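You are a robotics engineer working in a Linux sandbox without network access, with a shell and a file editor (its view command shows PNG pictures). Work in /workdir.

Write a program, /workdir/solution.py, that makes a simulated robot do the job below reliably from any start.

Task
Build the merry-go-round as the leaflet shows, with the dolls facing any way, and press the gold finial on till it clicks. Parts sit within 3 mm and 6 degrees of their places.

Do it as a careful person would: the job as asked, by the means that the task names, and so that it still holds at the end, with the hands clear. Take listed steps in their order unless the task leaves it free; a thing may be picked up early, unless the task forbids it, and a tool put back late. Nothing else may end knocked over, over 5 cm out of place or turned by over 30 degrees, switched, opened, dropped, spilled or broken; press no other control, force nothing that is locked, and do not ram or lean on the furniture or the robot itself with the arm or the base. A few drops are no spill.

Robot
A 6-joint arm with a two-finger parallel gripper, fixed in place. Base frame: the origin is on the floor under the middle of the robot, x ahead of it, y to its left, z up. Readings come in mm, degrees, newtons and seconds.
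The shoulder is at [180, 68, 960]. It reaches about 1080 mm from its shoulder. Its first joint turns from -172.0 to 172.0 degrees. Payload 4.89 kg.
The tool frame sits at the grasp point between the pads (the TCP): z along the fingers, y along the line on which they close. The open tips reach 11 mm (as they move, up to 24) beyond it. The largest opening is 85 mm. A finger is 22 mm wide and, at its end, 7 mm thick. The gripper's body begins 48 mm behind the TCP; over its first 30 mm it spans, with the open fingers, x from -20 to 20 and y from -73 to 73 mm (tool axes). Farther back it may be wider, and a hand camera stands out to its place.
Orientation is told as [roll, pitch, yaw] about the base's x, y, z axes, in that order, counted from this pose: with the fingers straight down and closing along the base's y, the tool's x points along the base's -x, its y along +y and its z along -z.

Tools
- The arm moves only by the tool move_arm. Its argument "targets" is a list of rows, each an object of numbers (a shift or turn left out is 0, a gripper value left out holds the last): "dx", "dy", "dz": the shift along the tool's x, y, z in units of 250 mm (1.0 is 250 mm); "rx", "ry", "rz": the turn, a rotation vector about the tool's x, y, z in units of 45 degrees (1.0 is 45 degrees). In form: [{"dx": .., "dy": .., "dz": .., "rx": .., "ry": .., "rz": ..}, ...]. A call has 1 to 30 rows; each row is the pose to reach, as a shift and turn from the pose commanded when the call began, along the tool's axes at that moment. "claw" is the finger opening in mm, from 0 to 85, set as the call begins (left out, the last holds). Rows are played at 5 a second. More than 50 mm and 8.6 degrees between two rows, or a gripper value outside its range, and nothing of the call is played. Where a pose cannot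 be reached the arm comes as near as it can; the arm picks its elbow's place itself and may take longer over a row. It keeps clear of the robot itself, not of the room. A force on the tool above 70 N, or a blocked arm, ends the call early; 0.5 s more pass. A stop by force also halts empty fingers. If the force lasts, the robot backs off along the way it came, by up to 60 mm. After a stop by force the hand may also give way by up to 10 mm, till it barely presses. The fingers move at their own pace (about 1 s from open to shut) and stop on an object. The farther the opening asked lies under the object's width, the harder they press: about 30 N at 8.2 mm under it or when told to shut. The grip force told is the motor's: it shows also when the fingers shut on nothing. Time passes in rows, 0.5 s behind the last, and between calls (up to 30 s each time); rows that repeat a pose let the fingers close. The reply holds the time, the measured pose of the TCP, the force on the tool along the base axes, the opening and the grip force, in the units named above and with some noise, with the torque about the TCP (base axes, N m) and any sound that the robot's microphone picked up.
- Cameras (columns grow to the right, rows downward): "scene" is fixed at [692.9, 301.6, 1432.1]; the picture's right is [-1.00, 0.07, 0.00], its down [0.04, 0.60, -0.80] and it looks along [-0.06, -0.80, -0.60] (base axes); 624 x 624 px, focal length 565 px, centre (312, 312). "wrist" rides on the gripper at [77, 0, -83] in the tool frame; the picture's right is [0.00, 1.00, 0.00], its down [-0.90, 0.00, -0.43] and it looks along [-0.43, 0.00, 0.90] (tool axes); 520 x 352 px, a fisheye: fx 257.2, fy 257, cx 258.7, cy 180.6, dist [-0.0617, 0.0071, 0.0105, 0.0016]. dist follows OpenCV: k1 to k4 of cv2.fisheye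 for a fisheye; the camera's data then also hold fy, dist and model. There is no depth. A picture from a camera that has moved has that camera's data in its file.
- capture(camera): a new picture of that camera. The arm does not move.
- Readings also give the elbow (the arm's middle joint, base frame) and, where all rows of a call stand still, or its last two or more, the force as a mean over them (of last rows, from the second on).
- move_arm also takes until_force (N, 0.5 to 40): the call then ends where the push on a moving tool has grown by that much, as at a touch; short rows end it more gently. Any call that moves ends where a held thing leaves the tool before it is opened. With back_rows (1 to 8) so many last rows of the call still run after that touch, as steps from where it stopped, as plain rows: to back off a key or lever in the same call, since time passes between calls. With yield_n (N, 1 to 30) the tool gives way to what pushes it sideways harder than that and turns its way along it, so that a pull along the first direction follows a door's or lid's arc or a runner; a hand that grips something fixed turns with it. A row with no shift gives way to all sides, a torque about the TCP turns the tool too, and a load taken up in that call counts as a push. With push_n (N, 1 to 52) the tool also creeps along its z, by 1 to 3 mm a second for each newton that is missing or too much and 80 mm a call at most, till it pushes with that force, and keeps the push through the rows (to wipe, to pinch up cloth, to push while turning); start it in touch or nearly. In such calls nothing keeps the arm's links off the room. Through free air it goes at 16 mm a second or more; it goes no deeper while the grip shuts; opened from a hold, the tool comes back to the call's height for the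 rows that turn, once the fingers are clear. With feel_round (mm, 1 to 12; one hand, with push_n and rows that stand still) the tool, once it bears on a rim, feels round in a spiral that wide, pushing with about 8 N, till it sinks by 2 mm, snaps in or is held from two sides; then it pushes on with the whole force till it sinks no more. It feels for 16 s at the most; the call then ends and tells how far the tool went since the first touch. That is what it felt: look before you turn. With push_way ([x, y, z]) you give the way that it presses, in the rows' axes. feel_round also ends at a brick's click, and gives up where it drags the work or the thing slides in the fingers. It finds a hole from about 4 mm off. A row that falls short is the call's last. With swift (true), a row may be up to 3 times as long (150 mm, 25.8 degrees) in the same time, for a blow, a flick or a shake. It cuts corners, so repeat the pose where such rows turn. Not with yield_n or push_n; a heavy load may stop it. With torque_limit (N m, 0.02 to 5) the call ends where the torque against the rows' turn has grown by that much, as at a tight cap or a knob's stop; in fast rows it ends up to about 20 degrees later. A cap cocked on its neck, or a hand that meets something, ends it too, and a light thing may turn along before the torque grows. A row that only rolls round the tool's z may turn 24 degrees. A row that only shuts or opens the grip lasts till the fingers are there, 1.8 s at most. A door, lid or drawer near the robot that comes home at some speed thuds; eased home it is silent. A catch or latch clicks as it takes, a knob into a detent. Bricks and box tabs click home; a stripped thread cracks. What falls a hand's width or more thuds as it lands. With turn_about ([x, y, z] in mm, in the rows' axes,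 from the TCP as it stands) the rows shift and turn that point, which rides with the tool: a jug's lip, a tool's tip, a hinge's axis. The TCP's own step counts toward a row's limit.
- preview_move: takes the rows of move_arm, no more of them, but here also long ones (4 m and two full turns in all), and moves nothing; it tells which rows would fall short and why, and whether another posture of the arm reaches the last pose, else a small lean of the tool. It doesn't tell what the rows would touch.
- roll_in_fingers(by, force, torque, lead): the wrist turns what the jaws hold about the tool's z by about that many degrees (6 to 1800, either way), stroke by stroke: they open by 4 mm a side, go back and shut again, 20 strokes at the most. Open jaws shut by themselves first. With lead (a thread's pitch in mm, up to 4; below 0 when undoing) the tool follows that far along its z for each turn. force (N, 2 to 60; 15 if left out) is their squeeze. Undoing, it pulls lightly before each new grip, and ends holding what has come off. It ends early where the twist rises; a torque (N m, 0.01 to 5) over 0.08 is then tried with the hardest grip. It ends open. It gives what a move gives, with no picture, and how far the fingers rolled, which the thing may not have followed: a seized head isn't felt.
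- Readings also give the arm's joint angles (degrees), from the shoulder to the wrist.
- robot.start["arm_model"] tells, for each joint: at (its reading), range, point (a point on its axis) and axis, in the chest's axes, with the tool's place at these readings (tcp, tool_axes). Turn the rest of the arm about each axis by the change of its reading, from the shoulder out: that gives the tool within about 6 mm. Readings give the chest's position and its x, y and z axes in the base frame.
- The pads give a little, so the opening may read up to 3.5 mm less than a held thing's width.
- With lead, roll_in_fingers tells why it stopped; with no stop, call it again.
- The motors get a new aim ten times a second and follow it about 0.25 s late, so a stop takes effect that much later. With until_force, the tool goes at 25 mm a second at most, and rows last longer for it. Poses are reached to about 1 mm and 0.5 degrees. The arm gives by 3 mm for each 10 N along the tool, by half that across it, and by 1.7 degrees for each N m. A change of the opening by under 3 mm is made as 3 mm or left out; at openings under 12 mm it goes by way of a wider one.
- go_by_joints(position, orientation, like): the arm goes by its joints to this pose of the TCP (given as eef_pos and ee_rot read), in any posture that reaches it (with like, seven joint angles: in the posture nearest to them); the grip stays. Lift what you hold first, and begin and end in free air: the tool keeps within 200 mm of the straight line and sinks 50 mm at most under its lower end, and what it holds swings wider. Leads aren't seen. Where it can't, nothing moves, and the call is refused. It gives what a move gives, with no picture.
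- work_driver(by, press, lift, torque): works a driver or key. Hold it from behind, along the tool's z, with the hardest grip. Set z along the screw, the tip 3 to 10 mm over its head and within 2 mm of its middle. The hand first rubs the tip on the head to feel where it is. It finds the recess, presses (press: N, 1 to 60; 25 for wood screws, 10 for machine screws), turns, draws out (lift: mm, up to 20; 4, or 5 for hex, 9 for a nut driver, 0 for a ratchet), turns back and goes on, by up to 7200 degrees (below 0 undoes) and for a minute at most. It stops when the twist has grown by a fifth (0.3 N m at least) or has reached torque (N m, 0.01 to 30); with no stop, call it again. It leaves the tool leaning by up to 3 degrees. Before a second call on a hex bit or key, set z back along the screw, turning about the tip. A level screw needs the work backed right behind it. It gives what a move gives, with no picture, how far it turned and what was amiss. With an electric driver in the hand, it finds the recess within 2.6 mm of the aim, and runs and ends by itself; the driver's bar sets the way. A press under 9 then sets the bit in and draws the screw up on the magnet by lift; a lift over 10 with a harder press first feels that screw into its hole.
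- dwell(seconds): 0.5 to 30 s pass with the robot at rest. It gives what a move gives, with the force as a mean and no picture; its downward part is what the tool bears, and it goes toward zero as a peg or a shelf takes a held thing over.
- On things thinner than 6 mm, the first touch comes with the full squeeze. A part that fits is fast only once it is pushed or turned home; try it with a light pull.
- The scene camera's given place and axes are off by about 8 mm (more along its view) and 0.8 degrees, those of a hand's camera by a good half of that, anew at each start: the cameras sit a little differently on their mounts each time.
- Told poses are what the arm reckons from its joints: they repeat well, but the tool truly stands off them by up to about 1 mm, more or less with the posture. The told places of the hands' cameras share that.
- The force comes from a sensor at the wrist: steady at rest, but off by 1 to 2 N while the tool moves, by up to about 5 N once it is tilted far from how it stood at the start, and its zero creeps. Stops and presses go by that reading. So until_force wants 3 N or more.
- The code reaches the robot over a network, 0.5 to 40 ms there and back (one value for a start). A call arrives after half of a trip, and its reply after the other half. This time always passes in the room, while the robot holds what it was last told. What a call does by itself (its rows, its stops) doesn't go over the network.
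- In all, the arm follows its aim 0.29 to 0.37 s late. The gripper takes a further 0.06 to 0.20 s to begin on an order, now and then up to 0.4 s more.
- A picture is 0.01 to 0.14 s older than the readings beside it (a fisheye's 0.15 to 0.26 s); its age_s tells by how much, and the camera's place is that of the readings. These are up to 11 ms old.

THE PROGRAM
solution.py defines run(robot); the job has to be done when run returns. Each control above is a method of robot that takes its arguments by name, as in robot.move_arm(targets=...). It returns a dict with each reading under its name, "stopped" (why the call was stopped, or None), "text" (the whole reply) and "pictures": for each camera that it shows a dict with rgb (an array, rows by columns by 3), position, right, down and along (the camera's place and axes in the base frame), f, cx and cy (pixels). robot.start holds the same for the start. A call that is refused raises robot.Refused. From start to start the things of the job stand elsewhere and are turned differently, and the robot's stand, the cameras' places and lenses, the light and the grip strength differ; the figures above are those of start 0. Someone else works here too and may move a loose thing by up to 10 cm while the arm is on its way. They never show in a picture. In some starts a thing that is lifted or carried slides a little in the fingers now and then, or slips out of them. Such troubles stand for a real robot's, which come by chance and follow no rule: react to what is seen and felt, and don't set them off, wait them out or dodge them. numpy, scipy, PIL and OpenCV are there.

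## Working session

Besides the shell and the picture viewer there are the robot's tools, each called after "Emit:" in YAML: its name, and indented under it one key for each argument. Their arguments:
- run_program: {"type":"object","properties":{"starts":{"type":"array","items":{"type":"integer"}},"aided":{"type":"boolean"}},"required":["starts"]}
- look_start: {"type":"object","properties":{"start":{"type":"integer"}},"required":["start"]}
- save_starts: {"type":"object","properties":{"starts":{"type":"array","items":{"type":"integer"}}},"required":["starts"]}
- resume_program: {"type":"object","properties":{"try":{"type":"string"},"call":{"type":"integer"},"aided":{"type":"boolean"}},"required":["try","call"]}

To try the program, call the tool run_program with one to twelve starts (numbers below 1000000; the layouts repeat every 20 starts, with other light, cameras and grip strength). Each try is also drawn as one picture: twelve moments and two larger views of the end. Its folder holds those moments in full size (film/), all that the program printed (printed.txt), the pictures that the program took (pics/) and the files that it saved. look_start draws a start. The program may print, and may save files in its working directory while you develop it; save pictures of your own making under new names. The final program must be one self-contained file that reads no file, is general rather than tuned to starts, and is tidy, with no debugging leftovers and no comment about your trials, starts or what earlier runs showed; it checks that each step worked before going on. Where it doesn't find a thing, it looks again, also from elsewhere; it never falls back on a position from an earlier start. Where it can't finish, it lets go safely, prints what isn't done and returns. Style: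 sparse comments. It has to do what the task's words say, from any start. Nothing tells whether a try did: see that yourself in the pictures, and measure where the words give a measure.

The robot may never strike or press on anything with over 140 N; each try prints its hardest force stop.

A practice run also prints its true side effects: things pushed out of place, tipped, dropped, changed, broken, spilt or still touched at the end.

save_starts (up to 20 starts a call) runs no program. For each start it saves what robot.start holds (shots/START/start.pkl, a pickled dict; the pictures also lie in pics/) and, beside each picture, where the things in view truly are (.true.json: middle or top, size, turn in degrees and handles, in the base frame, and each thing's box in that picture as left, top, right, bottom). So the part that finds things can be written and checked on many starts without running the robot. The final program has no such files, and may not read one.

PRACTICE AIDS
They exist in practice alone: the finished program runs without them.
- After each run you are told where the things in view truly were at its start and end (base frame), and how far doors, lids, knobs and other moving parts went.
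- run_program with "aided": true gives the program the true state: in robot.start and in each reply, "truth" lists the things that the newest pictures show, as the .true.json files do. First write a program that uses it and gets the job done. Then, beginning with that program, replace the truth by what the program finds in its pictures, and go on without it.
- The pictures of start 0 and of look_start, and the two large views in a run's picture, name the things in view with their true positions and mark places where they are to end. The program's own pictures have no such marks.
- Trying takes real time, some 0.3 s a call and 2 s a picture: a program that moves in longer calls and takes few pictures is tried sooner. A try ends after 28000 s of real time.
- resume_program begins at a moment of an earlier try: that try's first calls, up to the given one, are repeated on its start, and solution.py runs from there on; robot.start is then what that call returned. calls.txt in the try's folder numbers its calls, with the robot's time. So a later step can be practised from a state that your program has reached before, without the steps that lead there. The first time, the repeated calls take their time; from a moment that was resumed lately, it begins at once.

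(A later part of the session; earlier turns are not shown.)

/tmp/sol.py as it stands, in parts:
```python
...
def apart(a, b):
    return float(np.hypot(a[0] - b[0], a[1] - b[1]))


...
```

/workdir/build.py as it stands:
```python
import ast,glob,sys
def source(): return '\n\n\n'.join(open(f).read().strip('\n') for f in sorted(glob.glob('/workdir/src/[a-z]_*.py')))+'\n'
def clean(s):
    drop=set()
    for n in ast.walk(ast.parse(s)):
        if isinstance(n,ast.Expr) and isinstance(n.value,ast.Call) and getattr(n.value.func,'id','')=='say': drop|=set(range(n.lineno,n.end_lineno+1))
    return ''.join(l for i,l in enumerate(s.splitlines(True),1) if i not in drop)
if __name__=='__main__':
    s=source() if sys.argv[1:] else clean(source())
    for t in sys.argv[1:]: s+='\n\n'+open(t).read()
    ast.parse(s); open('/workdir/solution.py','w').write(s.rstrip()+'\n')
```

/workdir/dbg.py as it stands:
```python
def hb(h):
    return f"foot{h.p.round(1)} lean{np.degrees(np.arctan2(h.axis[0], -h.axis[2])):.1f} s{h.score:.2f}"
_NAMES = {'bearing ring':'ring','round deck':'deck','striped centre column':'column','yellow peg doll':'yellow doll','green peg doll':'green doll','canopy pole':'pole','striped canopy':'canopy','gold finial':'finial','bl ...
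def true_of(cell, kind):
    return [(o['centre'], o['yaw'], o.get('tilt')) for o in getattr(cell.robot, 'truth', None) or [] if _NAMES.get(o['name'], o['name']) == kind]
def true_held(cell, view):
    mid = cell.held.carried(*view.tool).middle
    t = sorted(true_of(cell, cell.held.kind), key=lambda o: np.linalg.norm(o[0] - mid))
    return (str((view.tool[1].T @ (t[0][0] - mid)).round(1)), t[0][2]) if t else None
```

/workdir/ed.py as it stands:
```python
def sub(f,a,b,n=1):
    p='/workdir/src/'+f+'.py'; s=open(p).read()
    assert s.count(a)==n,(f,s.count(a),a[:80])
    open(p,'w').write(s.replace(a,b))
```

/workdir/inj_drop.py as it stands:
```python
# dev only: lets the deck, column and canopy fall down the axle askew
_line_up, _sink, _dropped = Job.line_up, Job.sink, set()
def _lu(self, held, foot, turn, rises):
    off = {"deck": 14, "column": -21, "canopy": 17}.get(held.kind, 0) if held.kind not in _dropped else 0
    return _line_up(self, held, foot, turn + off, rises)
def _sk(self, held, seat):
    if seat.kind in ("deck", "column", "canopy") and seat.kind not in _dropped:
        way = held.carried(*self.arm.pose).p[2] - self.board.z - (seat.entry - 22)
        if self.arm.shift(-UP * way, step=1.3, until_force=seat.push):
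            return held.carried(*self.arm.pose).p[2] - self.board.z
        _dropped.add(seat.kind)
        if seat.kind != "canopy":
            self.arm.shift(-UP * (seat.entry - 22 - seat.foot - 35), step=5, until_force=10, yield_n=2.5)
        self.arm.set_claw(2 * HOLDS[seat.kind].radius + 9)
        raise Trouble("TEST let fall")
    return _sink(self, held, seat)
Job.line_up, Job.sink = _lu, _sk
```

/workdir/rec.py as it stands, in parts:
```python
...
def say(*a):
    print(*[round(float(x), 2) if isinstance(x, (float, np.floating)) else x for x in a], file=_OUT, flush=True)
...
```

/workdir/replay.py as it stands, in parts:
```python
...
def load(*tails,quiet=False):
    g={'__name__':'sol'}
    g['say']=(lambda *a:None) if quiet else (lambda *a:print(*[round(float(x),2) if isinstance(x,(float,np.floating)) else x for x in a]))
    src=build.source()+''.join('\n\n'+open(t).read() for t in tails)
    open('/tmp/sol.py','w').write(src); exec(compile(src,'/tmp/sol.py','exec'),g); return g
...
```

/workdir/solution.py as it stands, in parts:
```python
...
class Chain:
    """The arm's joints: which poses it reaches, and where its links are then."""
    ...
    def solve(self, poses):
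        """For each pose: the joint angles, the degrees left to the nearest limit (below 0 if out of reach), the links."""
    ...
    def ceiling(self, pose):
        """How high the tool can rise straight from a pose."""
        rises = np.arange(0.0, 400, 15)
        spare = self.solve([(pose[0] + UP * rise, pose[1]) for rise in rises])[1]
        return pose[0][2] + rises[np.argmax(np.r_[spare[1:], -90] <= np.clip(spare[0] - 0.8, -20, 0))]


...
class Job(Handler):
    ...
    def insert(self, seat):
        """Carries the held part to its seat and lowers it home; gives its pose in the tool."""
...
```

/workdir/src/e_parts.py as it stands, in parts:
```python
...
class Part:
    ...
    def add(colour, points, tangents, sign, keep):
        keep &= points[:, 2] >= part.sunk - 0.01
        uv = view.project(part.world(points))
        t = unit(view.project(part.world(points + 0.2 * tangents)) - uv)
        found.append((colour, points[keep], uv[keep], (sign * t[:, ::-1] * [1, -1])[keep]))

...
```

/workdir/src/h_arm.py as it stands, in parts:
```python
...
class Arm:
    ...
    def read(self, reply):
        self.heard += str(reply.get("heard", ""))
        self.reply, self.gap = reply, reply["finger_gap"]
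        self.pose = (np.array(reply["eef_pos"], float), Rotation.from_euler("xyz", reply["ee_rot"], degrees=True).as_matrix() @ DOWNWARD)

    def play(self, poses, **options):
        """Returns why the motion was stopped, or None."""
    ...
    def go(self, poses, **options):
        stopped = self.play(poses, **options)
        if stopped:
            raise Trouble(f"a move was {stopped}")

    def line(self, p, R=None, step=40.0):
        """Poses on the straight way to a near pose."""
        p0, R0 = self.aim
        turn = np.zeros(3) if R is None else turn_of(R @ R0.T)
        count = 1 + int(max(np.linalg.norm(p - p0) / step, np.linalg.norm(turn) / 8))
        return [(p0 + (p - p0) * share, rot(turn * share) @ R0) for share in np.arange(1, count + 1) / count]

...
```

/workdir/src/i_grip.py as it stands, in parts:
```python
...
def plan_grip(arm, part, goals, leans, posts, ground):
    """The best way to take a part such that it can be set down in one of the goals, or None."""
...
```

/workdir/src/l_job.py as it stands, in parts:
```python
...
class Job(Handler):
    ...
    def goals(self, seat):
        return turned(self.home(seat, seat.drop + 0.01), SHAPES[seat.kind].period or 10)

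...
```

Emit:
run_program:
  starts: [114,103,106,119]
  aided: true

```text
start 114: the program ran to its end; ended at 335 s after 171 calls; force stops 0; side effects: merry drum is still touched; picture: runs/024_start114/film.png
truly, at the start (base frame, mm): bearing ring middle [449.0, -831.0, 752.0], turned -135.0 degrees; round deck middle [821.0, -335.0, 764.0], turned 44.0 degrees; striped centre column middle [335.0, -841.0, 754.0], turned -48.0 degrees; red tub middle [1075.0, -295.0, 756.0], turned -93.0 degrees; yellow peg doll middle [528.0, -449.0, 776.0], turned -151.0 degrees; canopy pole middle [902.0, -195.0, 790.0], turned -135.0 degrees; blue tub middle [788.0, -183.0, 759.0], turned 48.0 degrees; green peg doll middle [574.0, -375.0, 776.0], turned 158.0 degrees; canopy pole middle [933.0, -226.0, 790.0], turned -135.0 degrees; red tub middle [921.0, -417.0, 759.0], turned -41.0 degrees; yellow peg doll middle [703.0, -614.0, 776.0], turned -30.0 degrees; canopy pole middle [965.0, -258.0, 790.0], turned -135.0 degrees; blue tub middle [668.0, -294.0, 759.0], turned -135.0 degrees; green peg doll middle [276.0, -623.0, 776.0], turned -17.0 degrees; canopy pole middle [997.0, -290.0, 790.0], turned -135.0 degrees; striped canopy middle [512.0, -642.0, 773.0], turned 59.0 degrees
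truly, at the end (base frame, mm): round deck middle [664.0, -500.0, 790.0], turned 60.0 degrees; striped centre column middle [664.0, -500.0, 876.0], turned -32.0 degrees; red tub middle [1075.0, -295.0, 756.0], turned -94.0 degrees; yellow peg doll middle [528.0, -449.0, 776.0], turned -151.0 degrees; canopy pole middle [901.0, -195.0, 790.0], turned -135.0 degrees; blue tub middle [788.0, -182.0, 759.0], turned 48.0 degrees; green peg doll middle [574.0, -375.0, 776.0], turned 158.0 degrees; canopy pole middle [933.0, -226.0, 790.0], turned -135.0 degrees; red tub middle [921.0, -417.0, 759.0], turned -41.0 degrees; yellow peg doll middle [703.0, -614.0, 776.0], turned -30.0 degrees; canopy pole middle [965.0, -258.0, 790.0], turned -135.0 degrees; blue tub middle [668.0, -293.0, 759.0], turned -135.0 degrees; green peg doll middle [276.0, -623.0, 776.0], turned -17.0 degrees; canopy pole middle [997.0, -290.0, 790.0], turned -135.0 degrees; striped canopy middle [512.0, -642.0, 773.0], turned 59.0 degrees; blue collar middle [359.0, -714.0, 753.0], turned -37.0 degrees
deck: TEST let fall
column: it has slid in the fingers
column: TEST let fall
column: a move was out of reach
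red tub: there is no free way to the next pose
red tub: there is no free way to the next pose
red tub: there is no free way to the next pose
red tub: there is no free way to the next pose
red tub: there is no free way to the next pose
red tub: there is no free way to the next pose
red tub: there is no free way to the next pose
red tub: there is no free way to the next pose
Stopped: the red tub could not be fitted.
The hand could not draw back: there is no free way to the next pose.
Not done: red tub, red tub, blue tub, blue tub, yellow doll, yellow doll, green doll, green doll, pole, pole, pole, pole, canopy, collar, finial.

start 103: the program ran to its end; ended at 920 s after 540 calls; force stops 0; side effects: none; picture: runs/024_start103/film.png
truly, at the start (base frame, mm): bearing ring middle [55.0, -573.0, 752.0], turned -74.0 degrees; round deck middle [647.0, -255.0, 764.0], turned -157.0 degrees; striped centre column middle [100.0, -641.0, 768.0], turned -39.0 degrees; red tub middle [631.0, -14.0, 759.0], turned -121.0 degrees; yellow peg doll middle [225.0, -469.0, 776.0], turned -34.0 degrees; canopy pole middle [725.0, -89.0, 790.0], turned -135.0 degrees; blue tub middle [597.0, -81.0, 759.0], turned -135.0 degrees; green peg doll middle [202.0, -529.0, 776.0], turned 69.0 degrees; canopy pole middle [757.0, -120.0, 790.0], turned -135.0 degrees; red tub middle [544.0, -134.0, 759.0], turned -135.0 degrees; yellow peg doll middle [450.0, -512.0, 776.0], turned -165.0 degrees; canopy pole middle [788.0, -152.0, 790.0], turned -135.0 degrees; blue tub middle [399.0, -304.0, 759.0], turned -80.0 degrees; green peg doll middle [134.0, -669.0, 768.0], turned -129.0 degrees; canopy pole middle [820.0, -184.0, 790.0], turned -135.0 degrees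; striped canopy middle [336.0, -576.0, 773.0], turned -135.0 degrees
truly, at the end (base frame, mm): round deck middle [495.0, -404.0, 790.0], turned -134.0 degrees; blue tub middle [456.0, -365.0, 795.0], turned -170.0 degrees; red tub middle [456.0, -444.0, 795.0], turned 110.0 degrees; canopy pole middle [494.0, -328.0, 820.0], turned 170.0 degrees; canopy pole middle [419.0, -404.0, 820.0], turned -58.0 degrees; striped canopy middle [494.0, -404.0, 880.0], turned -135.0 degrees; blue collar middle [494.0, -403.0, 910.0], turned -97.0 degrees; gold finial middle [495.0, -404.0, 933.0], turned -89.0 degrees; grey project board middle [463.0, -371.0, 752.0], turned -135.0 degrees
deck: TEST let fall
column: TEST let fall
canopy: TEST let fall
The merry-go-round is built.

start 106: the program ran to its end; ended at 186 s after 98 calls; force stops 0; side effects: merry deck is still touched; picture: runs/024_start106/film.png
truly, at the start (base frame, mm): bearing ring middle [362.0, -812.0, 752.0], turned -52.0 degrees; round deck middle [735.0, -318.0, 764.0], turned -135.0 degrees; striped centre column middle [177.0, -756.0, 754.0], turned -41.0 degrees; red tub middle [684.0, -62.0, 759.0], turned 59.0 degrees; yellow peg doll middle [298.0, -536.0, 776.0], turned -130.0 degrees; canopy pole middle [795.0, -159.0, 790.0], turned -135.0 degrees; blue tub middle [668.0, -152.0, 759.0], turned -135.0 degrees; green peg doll middle [503.0, -344.0, 776.0], turned 139.0 degrees; canopy pole middle [827.0, -191.0, 790.0], turned -135.0 degrees; red tub middle [615.0, -205.0, 759.0], turned -135.0 degrees; yellow peg doll middle [247.0, -569.0, 776.0], turned -135.0 degrees; canopy pole middle [859.0, -223.0, 790.0], turned -135.0 degrees; blue tub middle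 [576.0, -289.0, 759.0], turned -90.0 degrees; green peg doll middle [180.0, -611.0, 776.0], turned -7.0 degrees; canopy pole middle [891.0, -255.0, 790.0], turned -135.0 degrees; striped canopy middle [407.0, -647.0, 773.0], turned -135.0 degrees
truly, at the end (base frame, mm): bearing ring middle [566.0, -474.0, 770.0], turned -22.0 degrees; round deck middle [565.0, -470.0, 958.0], turned -125.0 degrees; striped centre column middle [177.0, -756.0, 754.0], turned -41.0 degrees; red tub middle [685.0, -62.0, 759.0], turned 59.0 degrees; yellow peg doll middle [298.0, -536.0, 776.0], turned -130.0 degrees; canopy pole middle [796.0, -159.0, 790.0], turned -135.0 degrees; blue tub middle [668.0, -152.0, 759.0], turned -135.0 degrees; green peg doll middle [503.0, -344.0, 776.0], turned 139.0 degrees; canopy pole middle [827.0, -191.0, 790.0], turned -135.0 degrees; red tub middle [615.0, -205.0, 759.0], turned -135.0 degrees; yellow peg doll middle [247.0, -569.0, 776.0], turned -135.0 degrees; canopy pole middle [859.0, -223.0, 790.0], turned -135.0 degrees; blue tub middle [576.0, -289.0, 759.0], turned -90.0 degrees; green peg doll middle [180.0, -611.0, 776.0], turned -7.0 degrees; canopy pole middle [891.0, -255.0, 790.0], turned -135.0 degrees; striped canopy middle [407.0, -647.0, 773.0], turned -135.0 degrees
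deck: a move was out of reach
deck: there is no free way to the next pose
deck: there is no free way to the next pose
deck: there is no free way to the next pose
deck: there is no free way to the next pose
deck: there is no free way to the next pose
deck: there is no free way to the next pose
deck: there is no free way to the next pose
Stopped: the deck could not be fitted.
The hand could not draw back: there is no free way to the next pose.
Not done: deck, column, red tub, red tub, blue tub, blue tub, yellow doll, yellow doll, green doll, green doll, pole, pole, pole, pole, canopy, collar, finial.

start 119: the program ran to its end; ended at 223 s after 115 calls; force stops 0; side effects: none; picture: runs/024_start119/film.png
truly, at the start (base frame, mm): bearing ring middle [339.0, -774.0, 752.0], turned 3.0 degrees; round deck middle [700.0, -283.0, 764.0], turned -135.0 degrees; striped centre column middle [194.0, -561.0, 776.0], turned 79.0 degrees; red tub middle [675.0, -25.0, 759.0], turned -162.0 degrees; yellow peg doll middle [368.0, -368.0, 776.0], turned -52.0 degrees; canopy pole middle [760.0, -124.0, 790.0], turned -135.0 degrees; blue tub middle [633.0, -117.0, 759.0], turned -135.0 degrees; green peg doll middle [362.0, -420.0, 776.0], turned 10.0 degrees; canopy pole middle [792.0, -156.0, 790.0], turned -135.0 degrees; red tub middle [566.0, -199.0, 759.0], turned -105.0 degrees; yellow peg doll middle [310.0, -471.0, 776.0], turned -160.0 degrees; canopy pole middle [824.0, -187.0, 790.0], turned -135.0 degrees; blue tub middle [422.0, -344.0, 759.0], turned -1.0 degrees; green peg doll middle [103.0, -572.0, 776.0], turned -162.0 degrees; canopy pole middle [856.0, -219.0, 790.0], turned -135.0 degrees; striped canopy middle [371.0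, -612.0, 773.0], turned -135.0 degrees
truly, at the end (base frame, mm): round deck middle [530.0, -438.0, 790.0], turned -121.0 degrees; striped centre column middle [530.0, -438.0, 834.0], turned 103.0 degrees; red tub middle [675.0, -25.0, 759.0], turned -162.0 degrees; yellow peg doll middle [368.0, -368.0, 776.0], turned -52.0 degrees; canopy pole middle [760.0, -124.0, 790.0], turned -135.0 degrees; blue tub middle [633.0, -117.0, 759.0], turned -135.0 degrees; green peg doll middle [362.0, -420.0, 776.0], turned 10.0 degrees; canopy pole middle [792.0, -156.0, 790.0], turned -135.0 degrees; red tub middle [566.0, -199.0, 759.0], turned -105.0 degrees; yellow peg doll middle [310.0, -471.0, 776.0], turned -160.0 degrees; canopy pole middle [824.0, -187.0, 790.0], turned -135.0 degrees; blue tub middle [422.0, -344.0, 759.0], turned -1.0 degrees; green peg doll middle [103.0, -572.0, 776.0], turned -162.0 degrees; canopy pole middle [856.0, -219.0, 790.0], turned -135.0 degrees; striped canopy middle [371.0, -612.0, 773.0], turned -135.0 degrees; blue collar middle [194.0, -655.0, 753.0], turned 13.0 degrees
deck: a move was stopped in row 9: the held thing left the tool; the commanded pose is now the measured one
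deck: TEST let fall
column: TEST let fall
column: there is no free way to the next pose
column: there is no free way to the next pose
column: there is no free way to the next pose
column: there is no free way to the next pose
column: there is no free way to the next pose
column: there is no free way to the next pose
column: there is no free way to the next pose
Stopped: the column could not be fitted.
The hand could not draw back: there is no free way to the next pose.
Not done: column, red tub, red tub, blue tub, blue tub, yellow doll, yellow doll, green doll, green doll, pole, pole, pole, pole, canopy, collar, finial.
```

```bash
cd /workdir && echo == 106; grep -n "TROUBLE" runs/024_start106/trace.txt | head -2; awk '/===== Seat\(kind=.deck/{f=1} f' runs/024_start106/trace.txt | cut -c1-200 | head -48 | tail -38
```

```text
== 106
134:TROUBLE deck a move was out of reach
136:TROUBLE deck there is no free way to the next pose
===== Seat(kind='deck', foot=26, entry=178.0, drop=0.0, radius=0.0, angle=0.0, push=4.0) 81
  #82 t153.7 n13 {'claw': 85} [735.6, -326.8, 932.4] [-0.3, 49.6, -90.3] F [0.0, -0.1, 1.2] g 84.9 0.2    
  #83 t155.3 n5  [735.5, -326.9, 859.3] [-0.3, 49.8, -90.3] F [-0.3, 0.2, 0.9] g 84.9 0.2  MF[0.11, 0.36, 0.57]  
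  #84 capture
   stock deck [ 736.13 -317.77  747.52] -> [ 736.36 -318.16  747.66] 0.72
   stock red tub [ 615.9  -204.36  747.85] -> [ 616.1  -205.08  747.82] 0.81
   stock blue tub [ 576.76 -288.66  747.54] -> [ 577.42 -289.31  747.82] 0.81
   stock pole [ 827.91 -190.81  747.64] -> [ 827.78 -191.21  747.94] 0.75
   stock pole [ 860.22 -222.33  747.45] -> [ 859.57 -222.94  747.94] 0.73
   stock pole [ 891.94 -254.06  747.46] -> [ 891.21 -254.44  747.95] 0.73
pick deck upright [ 736.36 -318.16  747.66] s 0.74 cost 8.15 foot[-24.8   0.   34.1] lean50.0 s0.74
  #85 t157.8 n3 {'claw': np.int64(48)} [736.4, -327.4, 860.3] [-0.3, 49.8, -90.2] F [0.2, 0.3, 0.7] g 48.0 0.2  MF[0.26, 0.27, 0.82]  
  #86 t161.8 n16 {'until_force': 8} [735.7, -327.9, 788.3] [-0.3, 49.8, -90.2] F [0.6, 0.3, 0.3] g 48.0 0.0    
  #87 t163.7 n1 {'claw': 21.0} [735.4, -328.1, 788.4] [-0.3, 49.8, -90.2] F [0.2, 0.3, 0.6] g 28.8 21.7  MF[0.11, 0.13, 0.89]  
  #88 t164.6 n1  [735.4, -328.1, 788.4] [-0.3, 49.8, -90.2] F [-1.0, -0.2, 1.5] g 28.8 21.7  MF[-0.07, -0.08, 0.99]  
  #89 t167.2 n9  [736.5, -328.0, 860.5] [-0.4, 49.8, -90.2] F [-0.1, 0.1, -1.2] g 28.8 21.4    
  #90 capture
held foot[-25.    0.   33.3] lean49.9 s0.74 | firm foot[-25.3   0.7  33.2] lean49.9 s0.67 0.66 | best foot[-25.3   0.7  33.2] lean49.9 s0.67 0.66 | true ('[ 0.2 -0.5  0. ]', 0)
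  #91 t169.4 n4  [736.6, -328.4, 986.2] [-0.4, 49.8, -90.2] F [0.6, 1.3, -1.1] g 28.8 21.7    
  #92 t171.5 n6  [567.2, -481.2, 986.8] [-0.9, 49.7, -90.0] F [0.9, 0.2, -0.8] g 28.8 21.4    
  #93 t172.8 n3  [567.3, -481.3, 982.1] [-0.9, 49.7, -90.0] F [1.0, 0.9, -0.6] g 28.8 21.5  MF[1.17, 0.88, -0.77]  
  #94 capture
held foot[-25.    0.   33.3] lean49.9 s0.74 | firm foot[-25.3   0.7  33.1] lean49.9 s0.70 0.69 | best foot[-25.3   0.7  33.1] lean49.9 s0.70 0.69 | true ('[ 0.8  0.1 -0.2]', 0)
  #95 t174.1 n3  [567.7, -481.3, 976.3] [-1.4, 49.8, -81.4] F [0.6, 0.5, -0.4] g 28.8 21.2   ['out of reach, approached as far as the arm can: row 2 (row 2: joint 3 at its end (1 is at the shoulder); 
TROUBLE deck a move was out of reach
  #96 t175.2 n2 {'until_force': 12, 'yield_n': 2.5} [567.1, -480.7, 981.2] [-1.3, 49.7, -81.4] F [0.7, 0.5, -0.5] g 28.8 21.6    
TROUBLE deck there is no free way to the next pose
  #97 t179.8 n1 {'until_force': 12, 'yield_n': 2.5} [567.3, -480.7, 981.5] [-1.3, 49.7, -81.4] F [0.6, 0.4, -0.2] g 28.8 21.3    
TROUBLE deck there is no free way to the next pose
  #98 t185.9 n1 {'until_force': 12, 'yield_n': 2.5} [567.2, -479.7, 982.2] [-1.4, 49.8, -81.4] F [1.3, -0.8, -0.5] g 28.8 21.5    
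TROUBLE deck there is no free way to the next pose
TROUBLE deck there is no free way to the next pose
TROUBLE deck there is no free way to the next pose
TROUBLE deck there is no free way to the next pose
TROUBLE deck there is no free way to the next pose
```

```bash
cd /workdir && echo == 114; awk '/TROUBLE column TEST/{f=1} f' runs/024_start114/trace.txt | cut -c1-210 | head -40; echo == 119;  grep -B4 -A6 "TROUBLE column TEST" runs/024_start119/trace.txt | cut -c1-200; sed -n '/^class Chain/,/^class Arm/p' solution.py
```

```text
== 114
TROUBLE column TEST let fall
  #150 t266.9 n3  [667.3, -511.1, 966.0] [-0.4, 51.6, -157.1] F [-2.5, -1.3, 0.4] g 38.8 0.0    
  #151 t268.8 n3 {'claw': 85} [576.6, -563.2, 966.1] [0.1, 50.1, -150.0] F [-2.2, -1.2, 1.1] g 85.2 0.0    
  #152 t270.0 n3  [576.9, -563.3, 948.5] [0.1, 50.1, -150.0] F [-2.4, -1.2, 1.6] g 85.2 0.1  MF[-2.47, -1.3, 1.54]  
  #153 capture
  #154 t272.5 n9 {'claw': 85} [710.5, -486.4, 976.6] [-0.1, 0.0, -150.0] F [-0.5, -0.3, 0.2] g 85.2 0.1  MF[-0.73, -0.73, 0.5]  
  #155 capture
  #156 t276.3 n15 {'claw': 85} [628.7, -437.9, 963.4] [0.2, -12.1, -60.0] F [-0.1, -0.1, -0.3] g 85.2 0.1  MF[0.01, -0.1, -0.45]  
  #157 capture
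toy deck [ 670.62 -508.94  773.05] turn -120.63 s 0.81 moved 0.49 | true [([672.0, -509.0, 790.0], 59.0, 0)]
sits column 0.0 s 0.72 off [-0.15 -0.64  0.05] tilt 0.21 turn -21.0
sits deck 0.0 s 0.83 off [ 0.05 -0.02 -0.63] tilt 0.18 turn -0.01
sits column 0.0 s 0.72 off [-0.15 -0.64  0.05] tilt 0.21 turn -21.0
   stock canopy [ 510.6 -642.2  747.5] -> [ 510.35 -642.03  747.55] 0.84
   stock blue tub [ 666.56 -294.13  747.55] -> [ 667.41 -293.63  747.55] 0.81
   stock green doll [ 572.87 -375.25  747.4 ] -> [ 573.5  -374.64  747.72] 0.75
   stock yellow doll [ 701.63 -614.5   747.55] -> [ 701.85 -614.16  747.57] 0.79
   stock yellow doll [ 526.91 -448.95  747.55] -> [ 527.18 -449.14  747.61] 0.75
stripes column -21.0 | true [([672.0, -510.0, 834.0], -52.0, 180)]
  #158 t282.5 n15 {'claw': np.int64(48)} [668.8, -510.8, 978.9] [0.3, 58.0, -126.3] F [-2.7, -2.3, 2.2] g 48.0 0.1  MF[-2.65, -1.62, 2.88]  
  #159 t288.9 n29 {'until_force': 8} [669.3, -510.6, 839.3] [0.3, 58.0, -126.3] F [-2.7, -2.1, 2.6] g 48.0 0.1    
  #160 t291.0 n1 {'claw': 21.0} [669.6, -510.9, 839.5] [0.3, 58.0, -126.3] F [-2.6, -2.0, 2.8] g 28.8 23.6  MF[-2.06, -2.52, 2.93]  
  #161 t291.8 n1  [669.6, -510.9, 839.5] [0.3, 58.0, -126.3] F [-2.3, -2.0, 2.9] g 28.8 23.6  MF[-2.44, -2.16, 2.79]  
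  #162 t293.3 n4  [669.1, -509.0, 842.9] [0.7, 58.0, -107.3] F [1.3, -6.5, 3.5] g 28.8 22.8    
  #163 t294.3 n2  [668.2, -508.3, 842.5] [0.8, 57.7, -106.7] F [1.5, -6.8, 4.2] g 28.8 23.7   ['out of reach, approached as far as the arm can: row 2 (row 2: joint 3 at its end (1 is at the shoulder); short by 
TROUBLE column a move was out of reach
  #164 t295.8 n10 {'until_force': 12, 'yield_n': 2.5} [668.2, -506.9, 845.5] [-0.1, 57.8, -107.6] F [-1.3, -3.3, 2.7] g 28.8 23.7   ['out of reach, approached as far as the arm can: row 1 (row 1: joint 3 at its
TROUBLE red tub there is no free way to the next pose
  #165 t302.2 n10 {'until_force': 12, 'yield_n': 2.5} [667.2, -505.8, 852.6] [-0.1, 57.9, -107.6] F [1.4, -4.3, 2.3] g 28.8 23.5   ['out of reach, approached as far as the arm can: row 2 (row 2: joint 3 at its 
TROUBLE red tub there is no free way to the next pose
  #166 t308.2 n10 {'until_force': 12, 'yield_n': 2.5} [666.5, -505.1, 861.2] [-0.1, 57.8, -107.6] F [-0.6, -3.3, 3.1] g 28.8 23.0   ['out of reach, approached as far as the arm can: row 2 (row 2: joint 3 at its
TROUBLE red tub there is no free way to the next pose
  #167 t313.9 n10 {'until_force': 12, 'yield_n': 2.5} [666.1, -504.5, 869.9] [-0.1, 57.7, -107.6] F [-0.3, -4.6, 1.9] g 28.8 23.3   ['out of reach, approached as far as the arm can: row 3 (row 3: joint 3 at its
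TROUBLE red tub there is no free way to the next pose
  #168 t322.4 n10 {'until_force': 12, 'yield_n': 2.5} [665.4, -503.2, 878.4] [0.0, 57.7, -107.5] F [0.4, -5.6, 1.2] g 28.8 23.4   ['out of reach, approached as far as the arm can: row 3 (row 3: joint 3 at its e
TROUBLE red tub there is no free way to the next pose
  #169 t326.7 n10 {'until_force': 12, 'yield_n': 2.5} [664.9, -502.7, 881.7] [-0.8, 57.8, -108.3] F [-0.4, -5.3, 1.2] g 28.8 23.6   ['out of reach, approached as far as the arm can: row 1 (row 1: joint 3 at its
TROUBLE red tub there is no free way to the next pose
  #170 t330.4 n10 {'until_force': 12, 'yield_n': 2.5} [664.1, -501.8, 884.4] [-0.8, 57.9, -108.2] F [0.5, -5.7, 1.5] g 28.8 24.0   ['out of reach, approached as far as the arm can: row 1 (row 1: joint 3 at its 
TROUBLE red tub there is no free way to the next pose
== 119
  #112 t217.5 n22 {'until_force': 4.0} [532.0, -440.0, 938.0] [-0.1, 57.9, -37.1] F [1.1, -1.7, 4.1] g 28.8 20.2    
  #113 t220.7 n13 {'until_force': 10, 'yield_n': 2.5} [532.0, -439.9, 874.8] [-0.1, 57.9, -37.1] F [1.1, -1.9, 3.6] g 28.8 20.7    
  #114 t221.8 n1 {'claw': 39.0} [532.0, -439.9, 874.9] [-0.1, 57.9, -37.1] F [0.9, -1.9, 4.0] g 38.8 0.1  MF[0.97, -1.86, 3.9]  
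  #115 t222.6 n1  [532.0, -439.9, 874.9] [-0.1, 57.9, -37.1] F [1.2, -1.7, 3.8] g 38.8 0.0  MF[0.99, -1.89, 3.96]  
TROUBLE column TEST let fall
TROUBLE column there is no free way to the next pose
TROUBLE column there is no free way to the next pose
TROUBLE column there is no free way to the next pose
TROUBLE column there is no free way to the next pose
TROUBLE column there is no free way to the next pose
TROUBLE column there is no free way to the next pose
class Chain:
    """The arm's joints: which poses it reaches, and where its links are then."""

    def __init__(self, start):
        model = start["arm_model"]
        origin, axes = np.array(start["chest position"]), np.array(start["chest axes"]).T
        used = np.linalg.norm(model["axis"], axis=1) > 0.5
        self.rest, self.limits = np.array(model["at"])[used], np.array(model["range"])[used]
        self.limits = np.clip(self.limits, *CLEAR_OF_ITSELF)
        self.points = np.array(model["point"])[used] @ axes.T + origin
        self.axes = unit(np.array(model["axis"])[used]) @ axes.T
        self.tcp, self.tool = axes @ model["tcp"] + origin, axes @ np.array(model["tool_axes"]).T

    def forward(self, q):
        R, t = np.tile(np.eye(3), (len(q), 1, 1)), np.zeros((len(q), 3))
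        points, axes = [], []
        for j in range(6):
            points.append(R @ self.points[j] + t)
            axes.append(R @ self.axes[j])
            turn = rot(axes[j] * (q[:, j:j + 1] - self.rest[j]))
            R, t = turn @ R, np.einsum("nij,nj->ni", turn, t - points[j]) + points[j]
        return R @ self.tcp + t, R @ self.tool, np.stack(points, 1), np.stack(axes, 1)

    def solve(self, poses):
        """For each pose: the joint angles, the degrees left to the nearest limit (below 0 if out of reach), the links."""
        p, R = np.array([pose[0] for pose in poses]), np.array([pose[1] for pose in poses])
        q = np.tile(self.rest, (len(p), 1))
        swivel = wrap(bearing((p - WRIST_BACK * R[:, :, 2] - self.points[0]).T) - bearing(self.tcp - self.points[0]))
        q[:, 0] += swivel
        q[:, 5] += swivel - yaw_of(R) + yaw_of(self.tool)
        for _ in range(14):
            at, turned, points, axes = self.forward(q)
            error = np.c_[(p - at) / 300, np.radians(turn_of(R @ turned.transpose(0, 2, 1)))]
            J = np.concatenate([np.cross(axes, at[:, None] - points) / 300, axes], 2)
            step = np.degrees(np.linalg.solve(J @ J.transpose(0, 2, 1) + 1e-4 * np.eye(6), J @ error[..., None])[..., 0])
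            q += step / np.maximum(1, np.abs(step).max(1, keepdims=True) / 25)
            q[:, 2] = np.maximum(q[:, 2], 4)
        q[:, 5] = wrap(q[:, 5])
        spare = np.minimum(q - self.limits[:, 0], self.limits[:, 1] - q).min(1) - 8
        wrist = p - WRIST_BACK * R[:, :, 2]
        spare = np.minimum(spare, (np.linalg.norm((wrist - self.points[0])[:, :2], axis=1) - 270) / 3)
        forearm = [points[:, 3] + share * (points[:, 2] - points[:, 3]) for share in (0, 0.15, 0.3, 0.5)]
        links = np.stack([wrist, (wrist + points[:, 4]) / 2, points[:, 4], (points[:, 4] + points[:, 3]) / 2] + forearm, 1)
        return q, np.where(np.linalg.norm(error, axis=1) < 0.004, spare, -90.0), links

    def ceiling(self, pose):
        """How high the tool can rise straight from a pose."""
        rises = np.arange(0.0, 400, 15)
        spare = self.solve([(pose[0] + UP * rise, pose[1]) for rise in rises])[1]
        return pose[0][2] + rises[np.argmax(np.r_[spare[1:], -90] <= np.clip(spare[0] - 0.8, -20, 0))]


class Arm:
```

```bash
cd /workdir && grep -h "#95 " runs/024_start106/trace.txt | cut -c100-520; grep -h "#163 " runs/024_start114/trace.txt | cut -c100-520; cat > /tmp/q.py <<'EOF'
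import sys; sys.path.insert(0,'/workdir')
import pickle, numpy as np, os
os.chdir('/tmp')
import solution as S
for run,ns in (('024_start106',(93,95,98)),('024_start114',(159,162,163,170)),('024_start119',(108,112,115))):
    L=pickle.load(open(f'/workdir/runs/{run}/replies.pkl','rb'))
    ch=S.Chain(L[0][2]); print(run, ch.limits.tolist(), L[0][2]['arm_model']['range'][3], ch.points[0].round())
    for n in ns:
        r=L[n][2]
        pose=(np.array(r['eef_pos'],float),S.Rotation.from_euler('xyz',r['ee_rot'],degrees=True).as_matrix()@S.DOWNWARD)
        q,sp,_=ch.solve([pose]); print(n,r['joint angles'],q[0].round(1),sp.round(1),'ceil',ch.ceiling(pose).round(), pose[0][2])
EOF
./py /tmp/q.py; grep -n "CLEAR_OF_ITSELF\|^WRIST_BACK" solution.py | head -3
```

```text
of reach, approached as far as the arm can: row 2 (row 2: joint 3 at its end (1 is at the shoulder); short by 3.0 mm and 5.0 degrees)'] 
 of reach, approached as far as the arm can: row 2 (row 2: joint 3 at its end (1 is at the shoulder); short by 3.0 mm and 1.0 degrees)'] 
024_start106 [[-112.0, 170.0], [-95.0, 112.0], [2.0, 164.0], [-66.0, 245.0], [12.0, 151.0], [-175.0, 175.0]] [2.0, 164.0] [ 60.   0. 960.]
93 [-61.7, 60.5, 0.0, 23.5, 37.5, 69.6, 19.1] [-61.7  60.6  23.2  37.4  69.6  19.1] [13.2] ceil 1012.0 982.1
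95 [-59.8, 71.8, 0.0, 1.4, 25.0, 75.0, 14.2] [-59.8  71.5   4.   25.3  75.   14.2] [-90.] ceil 976.0 976.3
98 [-59.8, 70.9, 0.0, 2.2, 25.1, 75.0, 14.3] [-59.8  71.6   4.   24.3  75.   14.3] [-90.] ceil 982.0 982.2
024_start114 [[-112.0, 170.0], [-95.0, 112.0], [2.0, 164.0], [-66.0, 245.0], [12.0, 151.0], [-175.0, 175.0]] [2.0, 164.0] [ 60.  -0. 960.]
159 [-63.5, 61.4, 0.0, 49.0, 74.6, 40.8, 46.2] [-63.5  61.4  49.   74.6  40.8  46.2] [20.8] ceil 1109.0 839.3
162 [-60.9, 83.3, 0.0, 1.4, 37.4, 51.5, 29.4] [-60.9  83.1   4.   37.7  51.5  29.4] [-90.] ceil 843.0 842.9
163 [-60.8, 82.4, 0.0, 3.3, 38.4, 51.9, 29.1] [-60.8  82.8   4.   38.   51.9  29.2] [-90.] ceil 842.0 842.5
170 [-60.8, 79.4, 0.0, 3.5, 35.2, 52.2, 29.7] [-60.8  79.3   4.   35.2  52.1  29.7] [-90.] ceil 884.0 884.4
024_start119 [[-112.0, 170.0], [-95.0, 112.0], [2.0, 164.0], [-66.0, 245.0], [12.0, 151.0], [-175.0, 175.0]] [2.0, 164.0] [ 60.  -0. 960.]
108 [-45.8, 61.4, 0.0, 25.8, 32.8, 114.9, -16.8] [-45.7  61.3  25.8  32.8 114.9 -16.9] [15.8] ceil 1019.0 974.0
112 [-50.6, 67.9, 0.0, 17.6, 28.3, 101.5, -7.3] [-50.6  67.9  17.6  28.3 101.5  -7.3] [7.6] ceil 953.0 938.0
115 [-50.6, 67.9, 0.0, 26.8, 37.5, 101.5, -7.3] [-50.6  67.9  26.8  37.5 101.5  -7.3] [16.8] ceil 950.0 874.9
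912:WRIST_BACK, LINK_RADIUS = 242.0, 58.0
913:CLEAR_OF_ITSELF = np.array([[-112, -180, 0, -180, 12, -180], [180, 180, 180, 245, 151, 180]])[..., None]
928:        self.limits = np.clip(self.limits, *CLEAR_OF_ITSELF)
```

```bash
cd /workdir && cat > /tmp/e2.py <<'EOF'
import sys; sys.path.insert(0,'/workdir')
from ed import sub
sub('l_job','plan_grip(arm, seen, self.goals(seat), hold.leans','plan_grip(arm, seen, self.goals(seat)[:1], hold.leans')
sub('j_cell','''        arm.go(across + [pose] * 2, **options)
''','''        arm.go(across + [pose] * 2, **options)
        self.hover = pose

    def back_out(self):
        """Returns to where the hand last hovered if the arm is too stretched or cramped to rise straight."""
        arm, (p, R) = self.arm, self.arm.aim
        if apart(p, self.hover[0]) < 30 and arm.chain.solve([arm.aim, (np.r_[p[:2], self.hover[0][2]], R)])[1].min() < -6:
            say("back out")
            arm.play(arm.line(*self.hover, step=5) + [self.hover], until_force=12)
''')
sub('j_cell','''        self.mount, self.grey, self.board = np.zeros(6), np.full(3, 110.0), None
''','''        self.mount, self.grey, self.board, self.hover = np.zeros(6), np.full(3, 110.0), None, (p, R)
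''')
sub('l_job','''        arm, spot, lost = self.arm, self.arm.pose[0], None
''','''        arm, spot, lost = self.arm, self.arm.pose[0], None
        self.back_out()
''')
EOF
python3 /tmp/e2.py && python3 - <<'EOF'
s=open('/workdir/inj_drop.py').read()
s=s.replace('''    return _line_up(self, held, foot, turn + off, rises)
''','''    try:
        return _line_up(self, held, foot, turn + off, rises)
    except Trouble:
        _dropped.add(held.kind)
        raise
''')
open('/workdir/inj_drop.py','w').write(s)
EOF
grep -n "^stripes\|^toy canopy\|TROUBLE" runs/024_start103/trace.txt | cut -c1-170; awk '/^stripes canopy/{f=1} f' runs/024_start103/trace.txt | cut -c1-170 | head -18; python3 build.py dbg.py inj_drop.py rec.py
```

```text
104:TROUBLE deck TEST let fall
160:TROUBLE column TEST let fall
175:stripes column -18.5 | true [([495.0, -403.0, 834.0], -20.0, 0)]
682:TROUBLE canopy TEST let fall
691:toy canopy [ 494.34 -402.91  854.23] turn -134.59 s 0.6 moved 0.73 | true [([495.0, -404.0, 790.0], -135.0, 0)]
693:stripes canopy 18.5 | true [([494.0, -404.0, 880.0], -116.0, 0)]
723:toy canopy [ 494.25 -403.31  854.73] turn -134.59 s 0.78 moved 0.4 | true [([495.0, -404.0, 790.0], -134.0, 0)]
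738:toy canopy [ 494.23 -403.39  854.75] turn -134.59 s 0.81 moved 0.09 | true [([495.0, -404.0, 790.0], -135.0, 0)]
756:toy canopy [ 494.23 -403.39  854.84] turn -134.59 s 0.0 moved 0.0 | true [([495.0, -404.0, 790.0], -135.0, 0)]
787:toy canopy [ 494.01 -403.47  854.77] turn -134.59 s 0.77 moved 0.24 | true [([495.0, -404.0, 790.0], -134.0, 0)]
stripes canopy 18.5 | true [([494.0, -404.0, 880.0], -116.0, 0)]
  #470 t809.8 n5 {'claw': np.int64(50)} [491.7, -401.2, 1007.7] [0.1, -0.2, -11.0] F [-0.3, 0.5, -0.3] g 49.9 0.1  MF[-0.25, 0.6, 0.06]  
  #471 t814.4 n20 {'until_force': 8} [492.1, -403.1, 916.9] [0.1, -0.2, -11.0] F [0.1, 0.6, 0.4] g 49.9 0.1    
  #472 t816.5 n1 {'claw': 23.0} [492.0, -403.2, 916.2] [0.1, -0.2, -11.0] F [0.2, 0.3, -0.1] g 30.7 34.2  MF[0.11, 0.65, 0.1]  
  #473 t817.3 n1  [492.0, -403.2, 916.2] [0.1, -0.2, -11.0] F [0.2, 0.8, 0.0] g 30.7 33.7  MF[0.07, 0.65, 0.05]  
  #474 t818.8 n4  [492.3, -402.6, 919.0] [0.2, -0.2, -29.4] F [0.8, 0.8, -2.2] g 30.7 34.4    
  #475 t819.8 n2  [492.3, -402.6, 919.0] [0.2, -0.2, -29.3] F [0.9, 0.5, -1.5] g 30.7 33.3    
  #476 t820.8 n2  [492.2, -402.6, 919.2] [0.3, -0.3, -29.8] F [3.0, 0.5, -3.2] g 30.7 34.0    
  #477 t822.4 n6 {'until_force': 5} [492.1, -402.5, 916.0] [0.1, -0.2, -29.8] F [0.9, 0.4, 0.1] g 30.7 34.1 stopped in row 5: TOUCH   
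  #478 t823.4 n1 {'claw': 39.0} [491.0, -402.6, 916.2] [0.1, -0.2, -29.8] F [-0.1, 0.6, 0.1] g 39.7 0.0  MF[0.12, 0.47, 0.01]  
  #479 t824.2 n1  [491.0, -402.5, 916.2] [0.2, -0.2, -29.8] F [-0.1, 0.5, -0.1] g 39.7 0.1  MF[0.03, 0.46, -0.06]  
  #480 t826.3 n7  [491.4, -402.4, 1007.5] [0.1, -0.3, -29.8] F [-0.1, 0.3, -0.3] g 39.7 0.0    
  #481 capture
sits canopy 0.0 s 0.8 off [-0.12 -0.41  0.05] tilt 0.14 turn -0.5
===== Seat(kind='collar', foot=157, entry=178.0, drop=0.0, radius=0.0, angle=0.0, push=4.0) 481
  #482 t829.7 n12 {'claw': 85} [140.1, -541.8, 846.7] [-0.4, -0.3, -29.7] F [-0.2, 0.9, -0.4] g 85.1 0.0  MF[-0.55, 0.33, -0.3]  
  #483 capture
   stock collar [ 142.81 -542.83  747.78] -> [ 143.81 -543.42  747.82] 0.62
```

Emit:
run_program:
  starts: [114,106,119,108]
  aided: true

```text
start 114: the program ran to its end; ended at 1251 s after 670 calls; force stops 0; side effects: none; picture: runs/025_start114/film.png
truly, at the start (base frame, mm): bearing ring middle [449.0, -831.0, 752.0], turned -135.0 degrees; round deck middle [821.0, -335.0, 764.0], turned 44.0 degrees; striped centre column middle [335.0, -841.0, 754.0], turned -48.0 degrees; red tub middle [1075.0, -295.0, 756.0], turned -93.0 degrees; yellow peg doll middle [528.0, -449.0, 776.0], turned -151.0 degrees; canopy pole middle [902.0, -195.0, 790.0], turned -135.0 degrees; blue tub middle [788.0, -183.0, 759.0], turned 48.0 degrees; green peg doll middle [574.0, -375.0, 776.0], turned 158.0 degrees; canopy pole middle [933.0, -226.0, 790.0], turned -135.0 degrees; red tub middle [921.0, -417.0, 759.0], turned -41.0 degrees; yellow peg doll middle [703.0, -614.0, 776.0], turned -30.0 degrees; canopy pole middle [965.0, -258.0, 790.0], turned -135.0 degrees; blue tub middle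 [668.0, -294.0, 759.0], turned -135.0 degrees; green peg doll middle [276.0, -623.0, 776.0], turned -17.0 degrees; canopy pole middle [997.0, -290.0, 790.0], turned -135.0 degrees; striped canopy middle [512.0, -642.0, 773.0], turned 59.0 degrees
truly, at the end (base frame, mm): round deck middle [672.0, -510.0, 790.0], turned 46.0 degrees; blue tub middle [632.0, -471.0, 795.0], turned 54.0 degrees; red tub middle [632.0, -550.0, 795.0], turned 34.0 degrees; canopy pole middle [596.0, -511.0, 820.0], turned -89.0 degrees; striped canopy middle [672.0, -510.0, 880.0], turned 46.0 degrees; blue collar middle [671.0, -510.0, 910.0], turned -30.0 degrees; gold finial middle [672.0, -510.0, 933.0], turned 147.0 degrees; grey project board middle [640.0, -478.0, 752.0], turned -135.0 degrees
deck: TEST let fall
column: TEST let fall
red tub: the hand met something on its way down
red tub: it has slid in the fingers
red tub: a move was stopped in row 8: the held thing left the tool; the commanded pose is now the measured one
canopy: TEST let fall
The merry-go-round is built.

start 106: the program ran to its end; ended at 997 s after 595 calls; force stops 0; side effects: none; picture: runs/025_start106/film.png
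truly, at the start (base frame, mm): bearing ring middle [362.0, -812.0, 752.0], turned -52.0 degrees; round deck middle [735.0, -318.0, 764.0], turned -135.0 degrees; striped centre column middle [177.0, -756.0, 754.0], turned -41.0 degrees; red tub middle [684.0, -62.0, 759.0], turned 59.0 degrees; yellow peg doll middle [298.0, -536.0, 776.0], turned -130.0 degrees; canopy pole middle [795.0, -159.0, 790.0], turned -135.0 degrees; blue tub middle [668.0, -152.0, 759.0], turned -135.0 degrees; green peg doll middle [503.0, -344.0, 776.0], turned 139.0 degrees; canopy pole middle [827.0, -191.0, 790.0], turned -135.0 degrees; red tub middle [615.0, -205.0, 759.0], turned -135.0 degrees; yellow peg doll middle [247.0, -569.0, 776.0], turned -135.0 degrees; canopy pole middle [859.0, -223.0, 790.0], turned -135.0 degrees; blue tub middle [576.0, -289.0, 759.0], turned -90.0 degrees; green peg doll middle [180.0, -611.0, 776.0], turned -7.0 degrees; canopy pole middle [891.0, -255.0, 790.0], turned -135.0 degrees; striped canopy middle [407.0, -647.0, 773.0], turned -135.0 degrees
truly, at the end (base frame, mm): round deck middle [566.0, -474.0, 790.0], turned -135.0 degrees; red tub middle [606.0, -434.0, 795.0], turned 36.0 degrees; canopy pole middle [643.0, -474.0, 820.0], turned 120.0 degrees; blue tub middle [527.0, -434.0, 795.0], turned -158.0 degrees; yellow peg doll middle [606.0, -434.0, 817.0], turned -80.0 degrees; canopy pole middle [566.0, -398.0, 820.0], turned 171.0 degrees; striped canopy middle [566.0, -473.0, 880.0], turned -135.0 degrees; blue collar middle [566.0, -474.0, 910.0], turned -63.0 degrees; gold finial middle [566.0, -474.0, 933.0], turned -129.0 degrees; grey project board middle [534.0, -442.0, 752.0], turned -135.0 degrees; merry-go-round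 plinth middle [566.0, -474.0, 837.0], turned -135.0 degrees
deck: a move was out of reach
column: TEST let fall
canopy: TEST let fall
finial: it has slid in the fingers
The merry-go-round is built.

start 119: the program ran to its end; ended at 912 s after 533 calls; force stops 0; side effects: none; picture: runs/025_start119/film.png
truly, at the start (base frame, mm): bearing ring middle [339.0, -774.0, 752.0], turned 3.0 degrees; round deck middle [700.0, -283.0, 764.0], turned -135.0 degrees; striped centre column middle [194.0, -561.0, 776.0], turned 79.0 degrees; red tub middle [675.0, -25.0, 759.0], turned -162.0 degrees; yellow peg doll middle [368.0, -368.0, 776.0], turned -52.0 degrees; canopy pole middle [760.0, -124.0, 790.0], turned -135.0 degrees; blue tub middle [633.0, -117.0, 759.0], turned -135.0 degrees; green peg doll middle [362.0, -420.0, 776.0], turned 10.0 degrees; canopy pole middle [792.0, -156.0, 790.0], turned -135.0 degrees; red tub middle [566.0, -199.0, 759.0], turned -105.0 degrees; yellow peg doll middle [310.0, -471.0, 776.0], turned -160.0 degrees; canopy pole middle [824.0, -187.0, 790.0], turned -135.0 degrees; blue tub middle [422.0, -344.0, 759.0], turned -1.0 degrees; green peg doll middle [103.0, -572.0, 776.0], turned -162.0 degrees; canopy pole middle [856.0, -219.0, 790.0], turned -135.0 degrees; striped canopy middle [371.0, -612.0, 773.0], turned -135.0 degrees
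truly, at the end (base frame, mm): round deck middle [531.0, -438.0, 790.0], turned -134.0 degrees; yellow peg doll middle [491.0, -478.0, 817.0], turned -48.0 degrees; blue tub middle [491.0, -399.0, 795.0], turned 100.0 degrees; red tub middle [491.0, -478.0, 795.0], turned -150.0 degrees; canopy pole middle [530.0, -362.0, 820.0], turned 170.0 degrees; canopy pole middle [455.0, -439.0, 820.0], turned -59.0 degrees; striped canopy middle [530.0, -439.0, 880.0], turned -134.0 degrees; blue collar middle [530.0, -439.0, 910.0], turned 50.0 degrees; gold finial middle [530.0, -438.0, 933.0], turned 78.0 degrees; grey project board middle [499.0, -407.0, 752.0], turned -135.0 degrees
deck: TEST let fall
column: TEST let fall
pole: a move was stopped in row 19: the held thing left the tool; the commanded pose is now the measured one
canopy: TEST let fall
The merry-go-round is built.

start 108: the program ran to its end; ended at 1047 s after 658 calls; force stops 0; side effects: none; picture: runs/025_start108/film.png
truly, at the start (base frame, mm): bearing ring middle [424.0, -813.0, 752.0], turned 74.0 degrees; round deck middle [860.0, -390.0, 764.0], turned 46.0 degrees; striped centre column middle [274.0, -655.0, 776.0], turned -142.0 degrees; red tub middle [585.0, -212.0, 757.0], turned -89.0 degrees; yellow peg doll middle [472.0, -427.0, 776.0], turned -2.0 degrees; canopy pole middle [831.0, -194.0, 790.0], turned -135.0 degrees; blue tub middle [742.0, -204.0, 759.0], turned 131.0 degrees; green peg doll middle [330.0, -585.0, 776.0], turned 7.0 degrees; canopy pole middle [863.0, -226.0, 790.0], turned -135.0 degrees; red tub middle [687.0, -252.0, 759.0], turned 111.0 degrees; yellow peg doll middle [431.0, -508.0, 776.0], turned 9.0 degrees; canopy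 pole middle [894.0, -258.0, 790.0], turned -135.0 degrees; blue tub middle [533.0, -380.0, 759.0], turned 129.0 degrees; green peg doll middle [160.0, -669.0, 776.0], turned 43.0 degrees; canopy pole middle [926.0, -290.0, 790.0], turned -135.0 degrees; striped canopy middle [479.0, -655.0, 773.0], turned 37.0 degrees
truly, at the end (base frame, mm): round deck middle [602.0, -508.0, 790.0], turned 46.0 degrees; blue tub middle [562.0, -469.0, 795.0], turned 98.0 degrees; red tub middle [641.0, -468.0, 795.0], turned 117.0 degrees; canopy pole middle [601.0, -432.0, 820.0], turned 170.0 degrees; striped canopy middle [602.0, -508.0, 880.0], turned 46.0 degrees; blue collar middle [602.0, -507.0, 910.0], turned -95.0 degrees; gold finial middle [602.0, -508.0, 933.0], turned -108.0 degrees; grey project board middle [569.0, -477.0, 752.0], turned -135.0 degrees
deck: TEST let fall
column: TEST let fall
canopy: TEST let fall
The merry-go-round is built.
```

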